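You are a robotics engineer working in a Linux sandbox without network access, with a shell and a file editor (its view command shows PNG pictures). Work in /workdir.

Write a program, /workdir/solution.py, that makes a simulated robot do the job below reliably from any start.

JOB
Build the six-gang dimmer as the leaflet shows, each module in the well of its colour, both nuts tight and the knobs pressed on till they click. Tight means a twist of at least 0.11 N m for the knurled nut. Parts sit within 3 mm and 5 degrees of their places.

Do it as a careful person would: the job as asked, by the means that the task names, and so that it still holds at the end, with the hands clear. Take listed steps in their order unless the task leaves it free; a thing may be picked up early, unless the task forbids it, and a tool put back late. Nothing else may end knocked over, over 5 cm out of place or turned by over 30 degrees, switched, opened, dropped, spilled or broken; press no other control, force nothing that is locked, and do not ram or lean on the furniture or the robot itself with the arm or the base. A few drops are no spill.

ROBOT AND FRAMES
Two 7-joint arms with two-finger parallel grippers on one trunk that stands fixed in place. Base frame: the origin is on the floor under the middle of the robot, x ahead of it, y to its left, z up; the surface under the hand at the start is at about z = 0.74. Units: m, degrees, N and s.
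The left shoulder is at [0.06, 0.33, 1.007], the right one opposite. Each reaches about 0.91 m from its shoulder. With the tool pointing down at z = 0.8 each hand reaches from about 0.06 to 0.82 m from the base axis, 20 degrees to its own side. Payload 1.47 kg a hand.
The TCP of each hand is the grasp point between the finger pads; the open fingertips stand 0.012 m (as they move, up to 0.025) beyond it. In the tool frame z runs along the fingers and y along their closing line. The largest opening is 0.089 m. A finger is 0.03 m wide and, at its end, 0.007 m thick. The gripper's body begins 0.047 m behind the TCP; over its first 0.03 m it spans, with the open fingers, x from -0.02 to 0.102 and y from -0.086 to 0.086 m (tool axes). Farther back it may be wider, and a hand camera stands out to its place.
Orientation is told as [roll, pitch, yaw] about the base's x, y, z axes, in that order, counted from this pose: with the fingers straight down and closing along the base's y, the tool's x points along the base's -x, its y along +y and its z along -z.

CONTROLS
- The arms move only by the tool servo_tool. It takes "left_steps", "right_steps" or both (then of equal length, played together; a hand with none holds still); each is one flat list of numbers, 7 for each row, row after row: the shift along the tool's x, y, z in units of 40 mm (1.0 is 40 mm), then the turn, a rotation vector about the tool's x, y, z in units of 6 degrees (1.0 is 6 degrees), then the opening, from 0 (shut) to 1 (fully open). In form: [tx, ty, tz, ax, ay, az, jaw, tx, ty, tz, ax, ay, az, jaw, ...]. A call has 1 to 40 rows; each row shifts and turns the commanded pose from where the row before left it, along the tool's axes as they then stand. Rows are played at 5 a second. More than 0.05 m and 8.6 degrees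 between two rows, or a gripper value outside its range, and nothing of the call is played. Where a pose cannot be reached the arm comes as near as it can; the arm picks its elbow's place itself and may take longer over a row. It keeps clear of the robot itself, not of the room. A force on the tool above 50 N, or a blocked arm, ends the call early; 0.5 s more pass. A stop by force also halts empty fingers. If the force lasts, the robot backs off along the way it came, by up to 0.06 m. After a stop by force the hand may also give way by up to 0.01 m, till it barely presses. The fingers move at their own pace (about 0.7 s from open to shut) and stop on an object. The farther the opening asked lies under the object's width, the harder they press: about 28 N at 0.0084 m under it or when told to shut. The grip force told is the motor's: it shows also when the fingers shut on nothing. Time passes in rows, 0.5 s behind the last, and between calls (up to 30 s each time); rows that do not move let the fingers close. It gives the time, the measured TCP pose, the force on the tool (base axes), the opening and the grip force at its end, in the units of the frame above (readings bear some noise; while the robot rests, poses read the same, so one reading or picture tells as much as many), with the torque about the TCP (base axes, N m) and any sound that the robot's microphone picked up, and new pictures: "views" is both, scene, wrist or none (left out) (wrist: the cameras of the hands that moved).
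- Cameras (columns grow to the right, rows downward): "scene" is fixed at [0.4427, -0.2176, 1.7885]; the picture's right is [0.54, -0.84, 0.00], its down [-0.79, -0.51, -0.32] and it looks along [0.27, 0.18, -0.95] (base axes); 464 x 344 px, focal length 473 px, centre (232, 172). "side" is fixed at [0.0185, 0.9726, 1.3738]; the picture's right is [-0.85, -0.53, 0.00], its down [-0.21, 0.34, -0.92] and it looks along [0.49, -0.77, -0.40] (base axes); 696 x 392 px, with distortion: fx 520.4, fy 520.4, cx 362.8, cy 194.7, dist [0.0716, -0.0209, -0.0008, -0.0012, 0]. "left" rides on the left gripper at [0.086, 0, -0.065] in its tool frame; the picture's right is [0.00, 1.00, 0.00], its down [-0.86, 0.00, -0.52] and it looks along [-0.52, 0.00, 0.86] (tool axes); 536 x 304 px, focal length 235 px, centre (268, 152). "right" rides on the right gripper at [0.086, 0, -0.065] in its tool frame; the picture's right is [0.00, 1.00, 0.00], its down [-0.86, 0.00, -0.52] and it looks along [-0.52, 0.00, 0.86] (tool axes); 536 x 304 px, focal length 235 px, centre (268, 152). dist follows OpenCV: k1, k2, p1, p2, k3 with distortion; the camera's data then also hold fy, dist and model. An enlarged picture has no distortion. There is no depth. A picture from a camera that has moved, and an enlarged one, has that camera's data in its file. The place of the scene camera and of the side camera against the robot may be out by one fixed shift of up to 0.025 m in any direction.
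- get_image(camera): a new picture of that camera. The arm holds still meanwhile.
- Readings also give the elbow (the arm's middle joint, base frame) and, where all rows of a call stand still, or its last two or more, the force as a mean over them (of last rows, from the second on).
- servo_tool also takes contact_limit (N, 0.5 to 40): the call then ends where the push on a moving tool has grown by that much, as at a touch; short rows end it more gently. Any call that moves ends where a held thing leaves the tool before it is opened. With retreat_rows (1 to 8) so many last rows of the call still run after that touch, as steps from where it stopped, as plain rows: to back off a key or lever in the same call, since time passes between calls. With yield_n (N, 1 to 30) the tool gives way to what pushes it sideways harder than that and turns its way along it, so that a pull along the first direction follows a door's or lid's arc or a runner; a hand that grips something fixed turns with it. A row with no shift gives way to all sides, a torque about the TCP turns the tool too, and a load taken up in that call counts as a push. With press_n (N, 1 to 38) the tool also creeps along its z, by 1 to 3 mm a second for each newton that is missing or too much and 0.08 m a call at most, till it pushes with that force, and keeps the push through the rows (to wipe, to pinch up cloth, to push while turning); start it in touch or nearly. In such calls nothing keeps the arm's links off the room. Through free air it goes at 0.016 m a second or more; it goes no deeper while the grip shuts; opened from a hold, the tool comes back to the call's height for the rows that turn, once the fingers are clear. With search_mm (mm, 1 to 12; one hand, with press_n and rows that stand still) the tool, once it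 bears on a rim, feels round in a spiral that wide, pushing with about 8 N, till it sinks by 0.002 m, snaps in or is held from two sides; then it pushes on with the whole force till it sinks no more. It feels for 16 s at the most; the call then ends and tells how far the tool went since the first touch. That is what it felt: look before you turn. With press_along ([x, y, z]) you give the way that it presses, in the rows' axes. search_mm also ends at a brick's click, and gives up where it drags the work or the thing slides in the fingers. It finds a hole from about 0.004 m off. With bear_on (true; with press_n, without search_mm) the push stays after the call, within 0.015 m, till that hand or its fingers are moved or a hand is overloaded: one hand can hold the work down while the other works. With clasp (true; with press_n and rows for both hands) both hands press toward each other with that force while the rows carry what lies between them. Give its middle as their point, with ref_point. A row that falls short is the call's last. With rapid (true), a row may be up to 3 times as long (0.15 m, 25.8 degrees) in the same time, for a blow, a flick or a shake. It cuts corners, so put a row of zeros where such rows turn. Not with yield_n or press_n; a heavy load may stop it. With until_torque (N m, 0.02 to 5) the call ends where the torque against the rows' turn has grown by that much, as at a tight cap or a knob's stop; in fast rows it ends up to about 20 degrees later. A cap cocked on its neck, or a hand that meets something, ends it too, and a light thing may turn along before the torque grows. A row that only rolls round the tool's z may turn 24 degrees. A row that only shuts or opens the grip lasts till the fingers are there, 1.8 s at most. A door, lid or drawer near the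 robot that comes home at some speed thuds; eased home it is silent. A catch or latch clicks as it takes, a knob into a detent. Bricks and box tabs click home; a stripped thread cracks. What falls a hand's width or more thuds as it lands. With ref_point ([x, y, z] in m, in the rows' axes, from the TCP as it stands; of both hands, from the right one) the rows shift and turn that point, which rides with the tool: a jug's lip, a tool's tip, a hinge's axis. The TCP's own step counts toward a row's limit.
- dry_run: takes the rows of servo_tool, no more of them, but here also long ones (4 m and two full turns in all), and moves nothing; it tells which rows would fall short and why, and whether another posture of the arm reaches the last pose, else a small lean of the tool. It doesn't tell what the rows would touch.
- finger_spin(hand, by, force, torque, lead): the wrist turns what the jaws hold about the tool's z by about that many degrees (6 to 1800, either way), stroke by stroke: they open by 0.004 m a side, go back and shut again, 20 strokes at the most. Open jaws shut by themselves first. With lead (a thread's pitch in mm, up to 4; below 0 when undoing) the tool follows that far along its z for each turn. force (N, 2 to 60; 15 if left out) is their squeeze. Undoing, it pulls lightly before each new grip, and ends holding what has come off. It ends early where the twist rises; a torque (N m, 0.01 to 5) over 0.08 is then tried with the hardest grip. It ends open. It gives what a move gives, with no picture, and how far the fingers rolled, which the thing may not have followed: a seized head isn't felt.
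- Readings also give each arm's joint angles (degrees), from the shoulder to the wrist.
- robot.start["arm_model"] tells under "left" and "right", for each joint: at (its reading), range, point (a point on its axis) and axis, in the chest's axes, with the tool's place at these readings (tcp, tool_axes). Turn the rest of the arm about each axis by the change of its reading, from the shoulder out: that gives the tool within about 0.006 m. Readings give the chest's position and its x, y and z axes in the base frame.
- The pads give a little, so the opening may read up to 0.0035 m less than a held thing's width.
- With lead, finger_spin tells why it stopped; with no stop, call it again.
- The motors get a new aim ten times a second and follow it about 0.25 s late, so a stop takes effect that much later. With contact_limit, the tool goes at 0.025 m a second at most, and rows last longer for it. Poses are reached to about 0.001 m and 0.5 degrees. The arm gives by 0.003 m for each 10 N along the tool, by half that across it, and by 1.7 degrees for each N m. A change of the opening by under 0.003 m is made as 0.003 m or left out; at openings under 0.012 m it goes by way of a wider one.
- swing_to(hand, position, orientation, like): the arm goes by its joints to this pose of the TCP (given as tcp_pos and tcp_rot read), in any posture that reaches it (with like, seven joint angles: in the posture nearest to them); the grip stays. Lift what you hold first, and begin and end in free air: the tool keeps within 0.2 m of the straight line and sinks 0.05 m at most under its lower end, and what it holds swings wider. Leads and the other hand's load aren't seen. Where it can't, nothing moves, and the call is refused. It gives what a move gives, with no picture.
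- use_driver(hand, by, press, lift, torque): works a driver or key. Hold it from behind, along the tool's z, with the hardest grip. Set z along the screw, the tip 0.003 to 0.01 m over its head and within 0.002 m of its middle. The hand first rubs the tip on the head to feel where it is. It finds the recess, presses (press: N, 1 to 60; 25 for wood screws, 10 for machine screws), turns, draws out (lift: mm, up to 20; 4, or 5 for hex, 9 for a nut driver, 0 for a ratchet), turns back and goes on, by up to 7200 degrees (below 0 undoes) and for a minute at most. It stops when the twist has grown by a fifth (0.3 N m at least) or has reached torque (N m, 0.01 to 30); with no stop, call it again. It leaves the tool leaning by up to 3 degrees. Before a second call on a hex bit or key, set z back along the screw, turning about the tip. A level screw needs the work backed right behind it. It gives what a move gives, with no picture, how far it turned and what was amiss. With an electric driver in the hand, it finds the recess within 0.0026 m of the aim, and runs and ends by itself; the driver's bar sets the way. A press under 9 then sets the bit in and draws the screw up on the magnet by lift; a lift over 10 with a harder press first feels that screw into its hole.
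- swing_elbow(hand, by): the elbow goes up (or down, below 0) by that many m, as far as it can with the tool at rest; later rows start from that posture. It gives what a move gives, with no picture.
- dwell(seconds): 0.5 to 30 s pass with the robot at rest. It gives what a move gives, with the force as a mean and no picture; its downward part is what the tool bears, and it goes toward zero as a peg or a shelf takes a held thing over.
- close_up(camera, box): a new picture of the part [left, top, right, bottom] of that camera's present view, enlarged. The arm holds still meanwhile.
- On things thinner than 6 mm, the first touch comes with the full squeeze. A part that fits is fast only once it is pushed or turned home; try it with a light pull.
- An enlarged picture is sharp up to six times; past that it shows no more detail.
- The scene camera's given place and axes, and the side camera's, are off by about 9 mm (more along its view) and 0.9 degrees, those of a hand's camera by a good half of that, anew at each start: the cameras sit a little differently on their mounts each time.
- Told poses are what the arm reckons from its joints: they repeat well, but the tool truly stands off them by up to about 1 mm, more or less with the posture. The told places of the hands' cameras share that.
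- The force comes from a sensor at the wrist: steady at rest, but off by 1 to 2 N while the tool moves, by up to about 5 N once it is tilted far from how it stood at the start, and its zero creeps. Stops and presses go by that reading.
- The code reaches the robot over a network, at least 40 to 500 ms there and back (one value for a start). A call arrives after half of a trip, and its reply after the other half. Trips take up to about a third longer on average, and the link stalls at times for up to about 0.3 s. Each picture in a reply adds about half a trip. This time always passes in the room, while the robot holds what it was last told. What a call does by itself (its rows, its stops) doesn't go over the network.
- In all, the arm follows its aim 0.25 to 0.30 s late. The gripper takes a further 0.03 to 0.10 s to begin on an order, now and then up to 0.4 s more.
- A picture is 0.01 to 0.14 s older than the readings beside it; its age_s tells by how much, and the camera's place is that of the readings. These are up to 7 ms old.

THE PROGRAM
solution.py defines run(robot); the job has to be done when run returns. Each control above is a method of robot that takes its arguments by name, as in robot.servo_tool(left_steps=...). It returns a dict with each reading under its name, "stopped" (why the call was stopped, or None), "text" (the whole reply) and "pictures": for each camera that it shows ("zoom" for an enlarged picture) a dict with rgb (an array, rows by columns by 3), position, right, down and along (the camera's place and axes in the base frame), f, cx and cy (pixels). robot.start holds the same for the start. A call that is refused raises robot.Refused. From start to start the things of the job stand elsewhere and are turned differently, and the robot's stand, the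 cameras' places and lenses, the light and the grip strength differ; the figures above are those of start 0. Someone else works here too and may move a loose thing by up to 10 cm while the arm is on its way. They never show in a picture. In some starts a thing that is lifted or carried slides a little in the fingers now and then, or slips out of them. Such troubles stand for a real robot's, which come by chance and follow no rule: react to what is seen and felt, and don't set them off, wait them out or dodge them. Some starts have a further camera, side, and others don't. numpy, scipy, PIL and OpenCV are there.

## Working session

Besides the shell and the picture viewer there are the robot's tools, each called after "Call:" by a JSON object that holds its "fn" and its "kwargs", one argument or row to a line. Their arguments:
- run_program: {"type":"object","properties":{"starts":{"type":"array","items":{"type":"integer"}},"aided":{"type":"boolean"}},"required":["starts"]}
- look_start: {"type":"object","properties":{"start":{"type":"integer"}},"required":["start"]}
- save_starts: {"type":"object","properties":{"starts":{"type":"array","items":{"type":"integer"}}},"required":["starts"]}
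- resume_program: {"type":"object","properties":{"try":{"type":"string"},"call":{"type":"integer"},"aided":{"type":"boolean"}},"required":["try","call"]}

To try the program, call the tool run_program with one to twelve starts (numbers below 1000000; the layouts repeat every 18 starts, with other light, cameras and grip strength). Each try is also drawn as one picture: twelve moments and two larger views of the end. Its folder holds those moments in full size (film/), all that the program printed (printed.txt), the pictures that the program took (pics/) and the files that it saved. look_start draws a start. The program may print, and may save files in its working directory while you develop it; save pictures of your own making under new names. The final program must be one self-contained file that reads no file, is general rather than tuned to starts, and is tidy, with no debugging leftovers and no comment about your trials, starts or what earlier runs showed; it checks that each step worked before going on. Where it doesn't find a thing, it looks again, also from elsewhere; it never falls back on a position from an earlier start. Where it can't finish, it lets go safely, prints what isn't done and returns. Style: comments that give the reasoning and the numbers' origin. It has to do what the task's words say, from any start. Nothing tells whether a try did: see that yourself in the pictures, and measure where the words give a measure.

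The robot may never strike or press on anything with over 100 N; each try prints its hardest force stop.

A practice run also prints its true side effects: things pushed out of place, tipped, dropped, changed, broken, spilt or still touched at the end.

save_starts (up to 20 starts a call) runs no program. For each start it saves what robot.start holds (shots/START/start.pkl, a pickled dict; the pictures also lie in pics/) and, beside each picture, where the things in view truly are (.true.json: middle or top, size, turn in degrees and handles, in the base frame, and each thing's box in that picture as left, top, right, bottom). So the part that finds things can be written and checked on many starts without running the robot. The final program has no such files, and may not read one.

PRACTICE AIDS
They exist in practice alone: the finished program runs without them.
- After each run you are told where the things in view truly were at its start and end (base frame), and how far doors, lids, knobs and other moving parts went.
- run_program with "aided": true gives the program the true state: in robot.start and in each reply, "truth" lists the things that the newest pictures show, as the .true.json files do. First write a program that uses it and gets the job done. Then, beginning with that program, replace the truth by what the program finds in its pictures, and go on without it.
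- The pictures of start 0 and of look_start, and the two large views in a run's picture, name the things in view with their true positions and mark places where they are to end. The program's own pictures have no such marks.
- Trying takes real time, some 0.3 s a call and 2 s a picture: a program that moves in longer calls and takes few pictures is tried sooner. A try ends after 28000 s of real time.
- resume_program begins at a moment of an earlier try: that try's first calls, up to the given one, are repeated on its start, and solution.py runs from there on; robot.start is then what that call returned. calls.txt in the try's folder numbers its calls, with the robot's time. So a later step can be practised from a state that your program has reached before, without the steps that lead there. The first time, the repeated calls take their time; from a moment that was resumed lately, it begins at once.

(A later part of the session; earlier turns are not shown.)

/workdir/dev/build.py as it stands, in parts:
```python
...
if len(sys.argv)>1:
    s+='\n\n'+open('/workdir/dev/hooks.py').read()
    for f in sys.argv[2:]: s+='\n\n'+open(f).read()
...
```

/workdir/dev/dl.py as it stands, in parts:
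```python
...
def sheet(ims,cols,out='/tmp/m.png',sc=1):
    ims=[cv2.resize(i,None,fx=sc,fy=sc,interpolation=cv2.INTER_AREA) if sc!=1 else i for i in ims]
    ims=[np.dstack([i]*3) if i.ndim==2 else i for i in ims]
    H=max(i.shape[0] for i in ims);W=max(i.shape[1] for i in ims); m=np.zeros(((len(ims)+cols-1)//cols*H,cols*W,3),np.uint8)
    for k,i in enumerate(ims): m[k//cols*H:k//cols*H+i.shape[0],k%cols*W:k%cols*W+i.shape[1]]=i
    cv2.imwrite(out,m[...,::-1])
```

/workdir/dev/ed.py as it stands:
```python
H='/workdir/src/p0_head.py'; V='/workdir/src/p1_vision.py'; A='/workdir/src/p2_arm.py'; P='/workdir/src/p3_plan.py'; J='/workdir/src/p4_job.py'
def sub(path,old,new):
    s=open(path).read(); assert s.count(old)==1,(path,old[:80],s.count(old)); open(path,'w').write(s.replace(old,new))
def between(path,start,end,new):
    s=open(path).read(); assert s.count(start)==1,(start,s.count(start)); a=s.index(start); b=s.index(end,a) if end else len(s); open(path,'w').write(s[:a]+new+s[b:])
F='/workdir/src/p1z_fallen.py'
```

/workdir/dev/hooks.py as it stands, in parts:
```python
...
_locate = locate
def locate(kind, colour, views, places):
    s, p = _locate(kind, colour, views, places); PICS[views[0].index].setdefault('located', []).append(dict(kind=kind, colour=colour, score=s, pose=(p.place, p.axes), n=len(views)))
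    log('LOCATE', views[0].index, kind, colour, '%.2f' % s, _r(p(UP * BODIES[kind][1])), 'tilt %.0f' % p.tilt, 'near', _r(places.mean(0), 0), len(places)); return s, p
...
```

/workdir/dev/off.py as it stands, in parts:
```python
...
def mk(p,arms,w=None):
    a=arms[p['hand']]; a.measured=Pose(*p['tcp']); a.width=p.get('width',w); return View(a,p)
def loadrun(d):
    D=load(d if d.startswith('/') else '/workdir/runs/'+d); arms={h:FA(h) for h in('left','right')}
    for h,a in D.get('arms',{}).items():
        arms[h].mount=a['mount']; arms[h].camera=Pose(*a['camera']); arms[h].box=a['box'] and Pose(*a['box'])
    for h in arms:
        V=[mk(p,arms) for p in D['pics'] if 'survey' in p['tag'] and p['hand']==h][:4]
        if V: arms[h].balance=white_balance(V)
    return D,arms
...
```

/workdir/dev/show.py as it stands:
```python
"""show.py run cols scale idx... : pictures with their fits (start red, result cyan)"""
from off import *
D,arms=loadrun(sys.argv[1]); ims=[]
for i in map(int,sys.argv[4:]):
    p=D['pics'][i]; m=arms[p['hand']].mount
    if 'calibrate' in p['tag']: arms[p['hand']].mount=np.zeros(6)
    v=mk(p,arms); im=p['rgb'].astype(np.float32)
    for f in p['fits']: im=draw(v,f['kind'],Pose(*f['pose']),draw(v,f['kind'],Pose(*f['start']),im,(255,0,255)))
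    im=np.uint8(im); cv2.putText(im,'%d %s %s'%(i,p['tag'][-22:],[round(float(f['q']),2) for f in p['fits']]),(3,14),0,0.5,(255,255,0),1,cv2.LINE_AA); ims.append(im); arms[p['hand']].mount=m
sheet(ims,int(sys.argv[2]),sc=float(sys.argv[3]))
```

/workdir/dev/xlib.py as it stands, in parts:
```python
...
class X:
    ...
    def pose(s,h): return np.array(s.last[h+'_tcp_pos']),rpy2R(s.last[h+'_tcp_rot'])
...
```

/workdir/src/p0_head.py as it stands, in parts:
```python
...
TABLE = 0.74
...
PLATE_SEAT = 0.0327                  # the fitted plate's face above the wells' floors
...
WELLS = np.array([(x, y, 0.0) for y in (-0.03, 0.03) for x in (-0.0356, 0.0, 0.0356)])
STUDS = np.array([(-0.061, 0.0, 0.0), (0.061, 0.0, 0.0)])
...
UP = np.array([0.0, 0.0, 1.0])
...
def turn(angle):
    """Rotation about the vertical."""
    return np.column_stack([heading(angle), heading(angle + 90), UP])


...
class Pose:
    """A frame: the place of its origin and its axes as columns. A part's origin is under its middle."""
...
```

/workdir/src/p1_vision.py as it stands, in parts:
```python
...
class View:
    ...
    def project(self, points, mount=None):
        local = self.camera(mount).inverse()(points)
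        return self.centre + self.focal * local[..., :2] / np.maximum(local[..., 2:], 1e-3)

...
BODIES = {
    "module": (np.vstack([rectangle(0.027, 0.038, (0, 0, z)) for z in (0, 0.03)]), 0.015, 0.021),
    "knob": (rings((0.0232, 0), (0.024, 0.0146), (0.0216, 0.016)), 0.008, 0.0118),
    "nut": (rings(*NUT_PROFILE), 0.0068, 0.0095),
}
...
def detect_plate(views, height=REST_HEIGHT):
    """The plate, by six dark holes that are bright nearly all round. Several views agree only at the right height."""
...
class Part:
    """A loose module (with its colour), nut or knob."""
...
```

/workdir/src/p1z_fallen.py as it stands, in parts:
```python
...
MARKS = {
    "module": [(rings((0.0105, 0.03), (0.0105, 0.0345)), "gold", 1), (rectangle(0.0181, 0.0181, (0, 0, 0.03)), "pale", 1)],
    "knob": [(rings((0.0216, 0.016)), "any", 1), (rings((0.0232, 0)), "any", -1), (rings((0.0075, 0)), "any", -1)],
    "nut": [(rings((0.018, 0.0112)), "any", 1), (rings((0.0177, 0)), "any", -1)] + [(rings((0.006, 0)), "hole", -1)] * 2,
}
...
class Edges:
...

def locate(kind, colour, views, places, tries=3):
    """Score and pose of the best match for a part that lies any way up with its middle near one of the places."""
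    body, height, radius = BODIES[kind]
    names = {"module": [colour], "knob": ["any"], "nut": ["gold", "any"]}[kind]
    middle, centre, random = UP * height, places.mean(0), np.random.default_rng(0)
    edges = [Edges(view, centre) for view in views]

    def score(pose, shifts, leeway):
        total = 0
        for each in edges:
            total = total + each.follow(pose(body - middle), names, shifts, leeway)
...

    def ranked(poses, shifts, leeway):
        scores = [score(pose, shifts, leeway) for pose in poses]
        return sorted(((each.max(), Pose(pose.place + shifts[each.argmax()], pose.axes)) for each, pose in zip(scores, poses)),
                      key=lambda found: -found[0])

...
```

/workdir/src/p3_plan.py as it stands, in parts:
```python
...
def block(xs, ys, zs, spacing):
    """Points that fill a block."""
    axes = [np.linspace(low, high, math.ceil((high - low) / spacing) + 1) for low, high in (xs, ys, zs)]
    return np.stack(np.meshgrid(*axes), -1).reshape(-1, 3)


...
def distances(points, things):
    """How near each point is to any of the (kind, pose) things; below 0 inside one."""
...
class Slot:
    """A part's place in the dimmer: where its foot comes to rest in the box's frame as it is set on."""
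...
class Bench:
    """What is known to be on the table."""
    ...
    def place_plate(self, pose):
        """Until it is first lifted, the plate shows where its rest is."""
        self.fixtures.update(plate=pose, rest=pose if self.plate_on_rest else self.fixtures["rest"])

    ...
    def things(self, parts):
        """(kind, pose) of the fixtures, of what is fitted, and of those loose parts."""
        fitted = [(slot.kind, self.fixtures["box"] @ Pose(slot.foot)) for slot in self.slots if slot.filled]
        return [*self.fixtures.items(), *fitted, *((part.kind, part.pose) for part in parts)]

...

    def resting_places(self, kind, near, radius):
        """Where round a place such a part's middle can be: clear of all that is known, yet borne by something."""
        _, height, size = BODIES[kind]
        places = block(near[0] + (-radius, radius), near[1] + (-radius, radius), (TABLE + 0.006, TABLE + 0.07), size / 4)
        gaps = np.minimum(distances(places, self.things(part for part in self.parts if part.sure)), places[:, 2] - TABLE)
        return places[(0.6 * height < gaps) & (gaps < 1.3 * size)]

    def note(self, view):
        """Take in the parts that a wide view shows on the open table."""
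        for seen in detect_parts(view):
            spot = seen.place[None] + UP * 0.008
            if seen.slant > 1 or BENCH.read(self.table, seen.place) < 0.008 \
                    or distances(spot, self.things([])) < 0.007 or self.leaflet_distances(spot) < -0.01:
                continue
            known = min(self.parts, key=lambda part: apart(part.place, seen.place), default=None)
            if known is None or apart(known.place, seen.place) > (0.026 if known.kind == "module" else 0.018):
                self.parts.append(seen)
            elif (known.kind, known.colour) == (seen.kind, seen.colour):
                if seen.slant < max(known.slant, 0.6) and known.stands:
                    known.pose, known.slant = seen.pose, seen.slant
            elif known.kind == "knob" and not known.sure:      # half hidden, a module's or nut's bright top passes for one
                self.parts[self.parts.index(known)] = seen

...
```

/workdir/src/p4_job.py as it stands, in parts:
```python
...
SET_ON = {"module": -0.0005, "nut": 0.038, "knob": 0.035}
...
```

```bash
cd /workdir; grep -E "SETBACK|PLANTED|RECOUNT|LOCATE|PLAN |draw_out" runs/037_start251/log.txt | cut -c1-220 | awk '$1>440 && $1<620'; echo; grep -E "SETBACK|PLANTED|RECOUNT|LOCATE|PLAN |draw_out #" runs/037_start111/log.txt | cut -c1-190 | awk '$1>1390'
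```

```text
 459.3  PLANTED knob True [543.6, 39.5, 744.2] t -66 goal 93
 502.2 take_stock RECOUNT 80 [('knob', None)] [('k', 940.0, 450.0), ('k', 972.0, 476.0), ('k', 646.0, 24.0), ('k', 974.0, -82.0)]
 516.2 search LOCATE 92 knob None 0.17 [977.4, -46.6, 758.4] tilt 122 near [974.0, -82.0, 750.0] 1600
 527.5 search LOCATE 96 knob None 0.59 [611.6, 36.0, 744.0] tilt 61 near [646.0, 28.0, 763.0] 2785
 527.5 rescue PLAN none
 540.3 draw_out/feel_top #283 l servo 2  [612.0, 21.6, 833.9] [0.0, 0.0, 90.0] F [0.1, -0.2, -0.4] w 0.0 [15, 41, 19, 83, -14, 58, -53] 
 548.8 draw_out/feel_top #284 l servo 39 {'contact_limit': 3} [612.0, 21.1, 775.6] [0.0, 0.0, 90.0] F [0.2, -0.3, -0.1] w 0.0 [16, 46, 18, 84, -16, 52, -52] 
 548.8 draw_out/feel_top SETBACK nothing is felt where the part was set on
 561.9 search LOCATE 100 knob None 0.66 [610.2, 38.7, 744.0] tilt 57 near [612.0, 36.0, 768.0] 2808
 561.9 rescue PLAN none
 569.1 draw_out/feel_top #296 l servo 2  [609.6, 21.1, 833.8] [0.2, -0.1, 90.0] F [0.2, -0.4, -0.4] w 0.0 [34, 39, -6, 84, 4, 58, -63] 
 577.6 draw_out/feel_top #297 l servo 39 {'contact_limit': 3} [610.3, 21.2, 774.8] [0.2, -0.1, 90.0] F [0.2, -0.5, -0.4] w 0.0 [33, 44, -5, 85, 5, 51, -63] 
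 577.6 draw_out/feel_top SETBACK nothing is felt where the part was set on
 590.8 search LOCATE 104 knob None 0.66 [610.2, 37.9, 744.0] tilt 72 near [610.0, 37.0, 769.0] 2844
 590.8 rescue PLAN none
 598.1 draw_out/feel_top #309 l servo 2  [609.5, 20.8, 832.8] [-0.1, 0.0, 89.8] F [0.3, -0.4, -0.4] w 0.0 [52, 43, -31, 83, 24, 60, -74] 
 606.6 draw_out/feel_top #310 l servo 39 {'contact_limit': 3} [610.3, 21.1, 774.9] [0.0, 0.0, 89.8] F [0.3, -0.2, -0.4] w 0.0 [50, 48, -28, 84, 26, 54, -76] 
 606.6 draw_out/feel_top SETBACK nothing is felt where the part was set on

1410.1  PLANTED knob True [572.8, -11.4, 744.4] t -39 goal 93
1442.1 take_stock RECOUNT 239 [('knob', None)] [('k', 566.0, 174.0), ('k', 936.0, 398.0), ('k', 968.0, 420.0), ('k', 974.0, -82.0)]
1464.7 search LOCATE 251 knob None 0.17 [946.8, -67.7, 744.9] tilt 90 near [974.0, -82.0, 750.0] 1600
1480.7 search LOCATE 255 knob None 0.02 [934.1, 388.5, 741.7] tilt 102 near [968.0, 420.0, 750.0] 1600
1491.7 search LOCATE 259 knob None 0.12 [905.9, 366.9, 748.9] tilt 82 near [936.0, 398.0, 750.0] 1600
1503.7 search LOCATE 263 knob None 0.26 [582.4, 160.6, 770.4] tilt 109 near [566.0, 167.0, 760.0] 2813
1515.9 search LOCATE 267 knob None 0.50 [709.7, 75.8, 774.9] tilt 79 near [643.0, 14.0, 767.0] 34316
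1527.6 search LOCATE 271 knob None 0.74 [703.2, 78.7, 770.7] tilt 126 near [710.0, 77.0, 772.0] 3269
1527.6 rescue PLAN left ('knob', None, [703.2, 78.7, 770.7], 126) lean 0>55 w 0.024 0.036 facing 8 cost 20.8 clear -0.2 None None cpu 3.2
1542.0 rescue/take SETBACK the fingers did not find the knob
1553.7 search LOCATE 275 knob None 0.59 [729.1, 79.1, 769.6] tilt 159 near [706.0, 80.0, 773.0] 2985
1553.7 rescue PLAN left ('knob', None, [729.1, 79.1, 769.6], 159) lean -0>55 w 0.024 0.036 facing 35 cost 31.0 clear -1.3 None None cpu 9.5
1574.5 rescue/take SETBACK the fingers did not find the knob
1594.9 search LOCATE 279 knob None 0.52 [727.3, 68.5, 773.0] tilt 128 near [729.0, 78.0, 770.0] 3332
1627.7 take_stock RECOUNT 283 [('module', 'red'), ('knob', None)] [('k', 620.0, -34.0), ('k', 974.0, 370.0), ('mr', 721.0, 75.0), ('mr', 727.0, 67.0)]
1642.3 search LOCATE 295 module red 0.86 [724.4, 67.6, 755.0] tilt 0 near [726.0, 66.0, 770.0] 974
1642.3 search LOCATE 295 knob None 0.56 [728.0, 70.9, 767.3] tilt 150 near [727.0, 67.0, 770.0] 3572
1642.3 rescue PLAN none
1642.3  PLAN right ('nut', None, [540.0, -80.0, 746.8], 0) lean 0>0 w 0.018 0.03 facing 26 cost 4.0 clear 15.3 None None cpu 0.0
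1663.0  PLAN right ('nut', None, [539.5, -81.3, 746.8], 0) lean 0>0 w 0.018 0.03 facing 30 cost 4.0 clear 17.5 None None cpu 0.0
1698.9  PLANTED nut False [530.9, 59.5, 744.4] t 10 goal 92
1736.3 take_stock RECOUNT 302 [('nut', None), ('knob', None)] [('k', 568.0, 166.0), ('k', 560.0, 362.0), ('k', 725.0, 69.0), ('n', 523.0, 60.0)]
1753.4 search LOCATE 314 nut None 0.73 [526.8, 59.8, 746.8] tilt 0 near [527.0, 60.0, 766.0] 4285
1753.4 search LOCATE 314 knob None 0.52 [525.4, 58.9, 752.0] tilt 90 near [522.0, 60.0, 766.0] 2584
1768.5 search LOCATE 318 knob None 0.58 [728.7, 71.1, 768.0] tilt 143 near [728.0, 71.0, 770.0] 3500
1768.5 rescue PLAN none
1768.5 fetch PLAN none
1768.5 fetch/rescue PLAN none
1806.2 rescue/draw_out #936 l servo 11 {'press_n': 3} [482.2, 59.9, 772.8] [0.1, 0.0, -179.3] F [-0.6, -0.5, 0.2] w 0.0 [13, 25, 20, 121, -14, 36, 43] 
1827.1 search LOCATE 322 nut None 0.27 [512.5, 60.0, 749.4] tilt 90 near [514.0, 60.0, 760.0] 3617
1861.4 take_stock RECOUNT 326 [('nut', None), ('knob', None)] [('k', 566.0, 174.0), ('k', 934.0, 398.0), ('k', 966.0, 418.0), ('k', 974.0, -84.0), ('k', 724.0, 69.0), ('n', 516.0, 59.0)]
1897.0 search LOCATE 338 nut None 0.31 [513.8, 60.4, 747.2] tilt 65 near [522.0, 59.0, 763.0] 4078
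1897.0 search LOCATE 338 knob None 0.56 [520.1, 59.7, 741.7] tilt 123 near [519.0, 59.0, 763.0] 2758
1918.9 search LOCATE 342 nut None 0.18 [719.4, 66.3, 772.9] tilt 132 near [729.0, 69.0, 768.0] 5300
1931.1 search LOCATE 346 nut None 0.07 [939.7, -67.6, 749.6] tilt 68 near [974.0, -84.0, 748.0] 1875
1947.9 search LOCATE 350 nut None -0.02 [932.4, 414.0, 740.8] tilt 103 near [966.0, 418.0, 748.0] 1875
1959.8 search LOCATE 354 nut None 0.04 [923.5, 377.5, 742.7] tilt 81 near [934.0, 398.0, 748.0] 1875
1972.7 search LOCATE 358 nut None 0.05 [584.9, 159.9, 776.6] tilt 110 near [566.0, 164.0, 760.0] 3788
1986.5 search LOCATE 362 nut None 0.40 [508.8, 60.1, 749.4] tilt 90 near [612.0, 71.0, 769.0] 65817
2010.0 search LOCATE 366 nut None 0.27 [511.9, 60.1, 749.4] tilt 90 near [518.0, 60.0, 762.0] 4184
2032.2 search LOCATE 370 nut None 0.25 [638.4, 356.9, 772.9] tilt 82 near [608.0, 299.0, 758.0] 39035
2054.8 search LOCATE 374 nut None 0.15 [640.0, 340.1, 754.2] tilt 102 near [637.0, 357.0, 765.0] 4361
2074.2 search LOCATE 378 nut None 0.68 [513.2, 60.5, 746.8] tilt 0 near [547.0, 69.0, 765.0] 54110
2085.9 search LOCATE 382 nut None 0.35 [513.6, 62.4, 749.4] tilt 90 near [520.0, 60.0, 763.0] 4244
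2085.9 rescue PLAN left ('nut', None, [513.6, 62.4, 749.4], 90) lean 55>0 w 0.0135 0.026 facing 1 cost 14.1 clear 4.0 None None cpu 1.5
2099.2 rescue/take SETBACK the fingers did not find the nut
2110.1 search LOCATE 386 nut None 0.44 [531.7, 62.2, 751.0] tilt 71 near [520.0, 62.0, 763.0] 4206
2110.1 rescue PLAN none
2132.2 rescue/draw_out #1104 l servo 11 {'press_n': 3} [482.5, 62.2, 769.8] [0.1, 0.1, -179.3] F [-0.5, -0.3, 0.0] w 0.0 [14, 53, 33, 80, 149, -57, -125] 
2149.6 search LOCATE 390 nut None 0.37 [528.5, 62.6, 749.4] tilt 90 near [518.0, 61.0, 762.0] 4239
2149.6 rescue PLAN none
2171.3 rescue/draw_out #1119 l servo 11 {'press_n': 3} [482.4, 62.6, 773.4] [0.3, 0.0, -179.4] F [-0.9, -0.4, 0.0] w 0.0 [7, 56, 46, 81, 137, -60, -118] 
2189.9 search LOCATE 394 nut None 0.20 [520.1, 60.8, 756.2] tilt 83 near [515.0, 62.0, 761.0] 3931
2189.9 rescue PLAN none
2208.7 rescue/draw_out #1134 l servo 11 {'press_n': 3} [482.5, 59.6, 778.9] [-0.1, 0.0, -179.5] F [-0.6, -0.2, 0.0] w 0.0 [22, 23, 10, 121, -7, 36, 38] 
2230.1 search LOCATE 398 nut None 0.49 [506.3, 63.4, 749.4] tilt 90 near [507.0, 60.0, 758.0] 3040
2230.1 search LOCATE 398 knob None 0.49 [507.3, 61.4, 756.1] tilt 96 near [505.0, 60.0, 761.0] 2788
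2230.1 rescue PLAN left ('nut', None, [506.3, 63.4, 749.4], 90) lean -0>0 w 0.0135 0.026 facing 7 cost 12.7 clear 11.8 None None cpu 0.8
2269.8 search LOCATE 402 nut None 0.51 [521.4, -81.2, 749.4] tilt 90 near [520.0, -80.0, 748.0] 1875
2269.8 search LOCATE 402 knob None 0.49 [518.5, -80.4, 752.0] tilt 90 near [520.0, -80.0, 755.0] 2086
2269.8 rescue PLAN right ('nut', None, [521.4, -81.2, 749.4], 90) lean -15>55 w 0.018 0.03 facing 45 cost 3.4 clear 11.6 None None cpu 0.5
2313.6 search LOCATE 406 nut None 0.71 [517.5, -80.5, 746.8] tilt 0 near [520.0, -80.0, 748.0] 1875
2313.6 search LOCATE 406 knob None 0.41 [519.1, -81.3, 752.0] tilt 90 near [520.0, -80.0, 754.0] 1929
2354.0 take_stock RECOUNT 410 [('knob', None)] [('k', 610.0, -34.0), ('k', 974.0, 368.0)]
2368.7 search LOCATE 422 knob None 0.24 [1000.3, 340.1, 757.0] tilt 89 near [974.0, 368.0, 750.0] 1600
2381.3 search LOCATE 426 knob None 0.27 [607.8, -23.7, 766.6] tilt 78 near [612.0, -30.0, 763.0] 3062
2393.8 search LOCATE 430 knob None 0.44 [460.1, -21.4, 757.1] tilt 26 near [505.0, 64.0, 761.0] 31757
2414.1 search LOCATE 434 knob None 0.43 [459.9, -21.0, 758.9] tilt 66 near [460.0, -21.0, 756.0] 2121
2435.9 search LOCATE 438 knob None 0.39 [650.8, 180.7, 755.7] tilt 60 near [611.0, 71.0, 768.0] 38605
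2459.2 search LOCATE 442 knob None 0.48 [651.1, 180.5, 757.6] tilt 56 near [651.0, 175.0, 762.0] 3003
```

```bash
cd /workdir/dev; python show.py 037_start111 4 0.75 322 323 324 325 382 383 384 385 378 379 380 381 267 268 269 270
```

```text
(no output)
```

View /tmp/m.png

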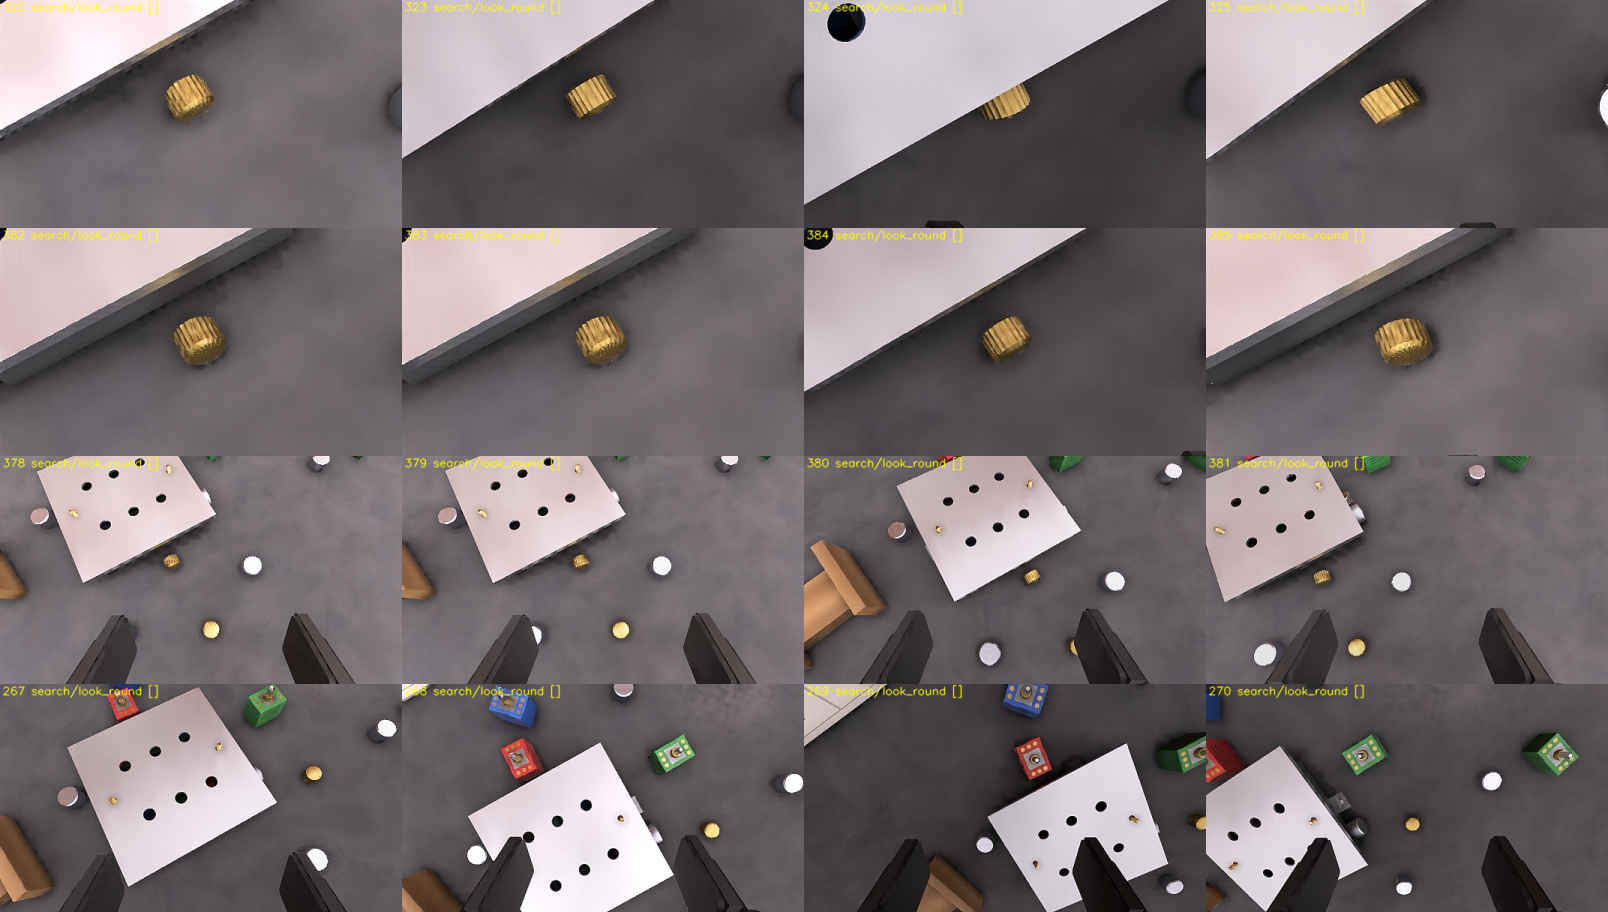

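```bash
cd /workdir/dev; cat > f3.py <<'E'
from ed import *
sub(F,'''def locate(kind, colour, views, places, tries=3):
    """Score and pose of the best match for a part that lies any way up with its middle near one of the places."""
''','''def locate(kind, colour, views, places, room, tries=4):
    """Score and pose of the best match for a part that lies any way up with its middle near one of the places.

    `room` tells how far points are from all that is known to be solid.
    """
''')
sub(F,'''    def ranked(poses, shifts, leeway):
        scores = [score(pose, shifts, leeway) for pose in poses]
''','''    def overlap(pose, shifts):
        """Other things have edges too: each 10 mm that a pose lies inside them, past the 2 mm of doubt, cost a full score."""
        points = pose(np.vstack([body[::max(1, len(body) // 15)] - middle, np.zeros(3)])) + shifts[:, None]
        depths = -room(points.reshape(-1, 3)).reshape(len(shifts), -1)
        depths[:, -1] += height
        return np.maximum(depths.max(1) - 0.002, 0) / 0.01

    def ranked(poses, shifts, leeway):
        scores = [score(pose, shifts, leeway) - overlap(pose, shifts) for pose in poses]
''')
between(P,'    def resting_places','    def note','''    def room(self, points):
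        return np.minimum(distances(points, self.things(part for part in self.parts if part.sure)), points[:, 2] - TABLE)

    def resting_places(self, kind, near, radius):
        """Where round a place such a part's middle can be: clear of all that is known, yet borne by something."""
        _, height, size = BODIES[kind]
        places = block(near[0] + (-radius, radius), near[1] + (-radius, radius), (TABLE + 0.006, TABLE + 0.07), size / 4)
        gaps = self.room(places)
        return places[(0.6 * height < gaps) & (gaps < 1.3 * size)]

''')
sub(J,'locate(kind, colour, views, places)','locate(kind, colour, views, places, bench.room)')
sub('hooks.py','''def locate(kind, colour, views, places):
    s, p = _locate(kind, colour, views, places);''','''def locate(kind, colour, views, places, room):
    s, p = _locate(kind, colour, views, places, room);''')
E
python f3.py; cat > t22.py <<'E'
from off import *
import time,re
def bench_for(run,arms,D,extra=(),fitted=''):
    box=arms['left'].box; b=Bench(); b.fixtures['box']=box
    V=[mk(p,arms) for p in D['pics'][:12]]; b.place_plate(detect_plate(V)[1]); b.plate_on_rest=False; b.place_plate(box@Pose(UP*PLATE_SEAT))
    b.slots=[Slot('module',w+UP*SET_ON['module'],'red') for w in WELLS]+[Slot(k,p+UP*SET_ON[k]) for k,ps in (('nut',STUDS),('knob',WELLS)) for p in ps]
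    for s in b.slots: s.filled=s.kind[0] in fitted
    b.parts=[Part(k,Pose((x,y,TABLE),turn(a)),None,True) for k,x,y,a in extra]
    return b
def drawp(v,kind,pose,im=None):
    im=(v.rgb if im is None else im).clip(0,255).astype(np.uint8).copy()
    for piece in [BODIES[kind][0]]+[m[0] for m in MARKS[kind][:1]]:
        cv2.polylines(im,[cv2.convexHull(np.int32(v.project(pose(piece))*16))],True,(0,255,255),1,cv2.LINE_AA,4)
    return im
M=[('module',.783,.056,133),('module',.643,-.078,-179),('module',.723,.076,-93),('knob',.652,.181,0),('knob',.46,-.022,0)]
cases=[('037_start111',M,'',[(267,'knob',(.643,.014),.11),(322,'nut',(.51,.06),.028),(382,'nut',(.513,.06),.028),(390,'nut',(.51,.06),.028),(394,'nut',(.51,.06),.028),(438,'knob',(.611,.071),.11),(426,'knob',(.61,-.034),.028)]),
 ('037_start251',[],'',[(96,'knob',(.646,.024),.028)]),
 ('036_start251',[('knob',.597,-.0175,0)],'mnk',[(360,'knob',(.61,.12),.11),(503,'knob',(.61,.12),.11),(559,'knob',(.59,.032),.028),(364,'knob',(.597,.354),.11),(425,'knob',(.603,.317),.028)]),
 ('036_start112',[('knob',.7023,.058,0)],'mnk',[(296,'knob',(.592,.189),.11),(300,'knob',(.61,.1),.028),(312,'knob',(.61,.02),.11)])]
if __name__=='__main__':
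  ims=[]
  for run,extra,fitted,L in cases:
    D,arms=loadrun(run); b=bench_for(run,arms,D,extra,fitted)
    for i,kind,near,r in L:
        V=[mk(p,arms) for p in D['pics'][i:i+4]]; t=time.time()
        s,p=locate(kind,None,V,b.resting_places(kind,np.array(near),r),b.room)
        print(run,i,kind,'%.2f'%s,np.round(p(UP*BODIES[kind][1])*1000),'tilt %.0f'%p.tilt,'was %.2f'%D['pics'][i]['located'][0]['score'],'%.1fs'%(time.time()-t),flush=True)
        ims+=[drawp(v,kind,p) for v in V]
  for k in range(0,len(ims),32): sheet(ims[k:k+32],4,sc=0.7); import shutil; shutil.copy('/tmp/m.png','/tmp/m%d.png'%(k//32))
E
python t22.py
```

```text
037_start111 267 knob 0.48 [543. -82. 749.] tilt 94 was 0.50 6.2s
037_start111 322 nut 0.26 [513.  61. 748.] tilt 66 was 0.27 6.2s
037_start111 382 nut 0.36 [515.  62. 749.] tilt 90 was 0.35 6.9s
037_start111 390 nut 0.38 [527.  63. 748.] tilt 133 was 0.37 7.0s
037_start111 394 nut 0.45 [520.  63. 749.] tilt 90 was 0.20 6.1s
037_start111 438 knob 0.24 [704.  61. 777.] tilt 93 was 0.39 6.0s
037_start111 426 knob 0.29 [608. -11. 752.] tilt 90 was 0.27 5.0s
037_start251 96 knob 0.43 [613.  36. 752.] tilt 90 was 0.59 4.2s
036_start251 360 knob 0.34 [590.  30. 752.] tilt 22 was 0.31 7.1s
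036_start251 503 knob 0.35 [591.  33. 756.] tilt 43 was 0.35 7.3s
036_start251 559 knob 0.53 [590.  32. 752.] tilt 90 was 0.53 6.4s
036_start251 364 knob 0.56 [713. 415. 748.] tilt 0 was 0.36 7.3s
036_start251 425 knob 0.39 [615. 308. 763.] tilt 94 was 0.41 6.5s
036_start112 296 knob 0.34 [607. 110. 772.] tilt 126 was 0.37 8.1s
036_start112 300 knob 0.43 [610. 107. 758.] tilt 133 was 0.43 7.0s
036_start112 312 knob 0.24 [611. -61. 762.] tilt 120 was 0.26 7.8s
```

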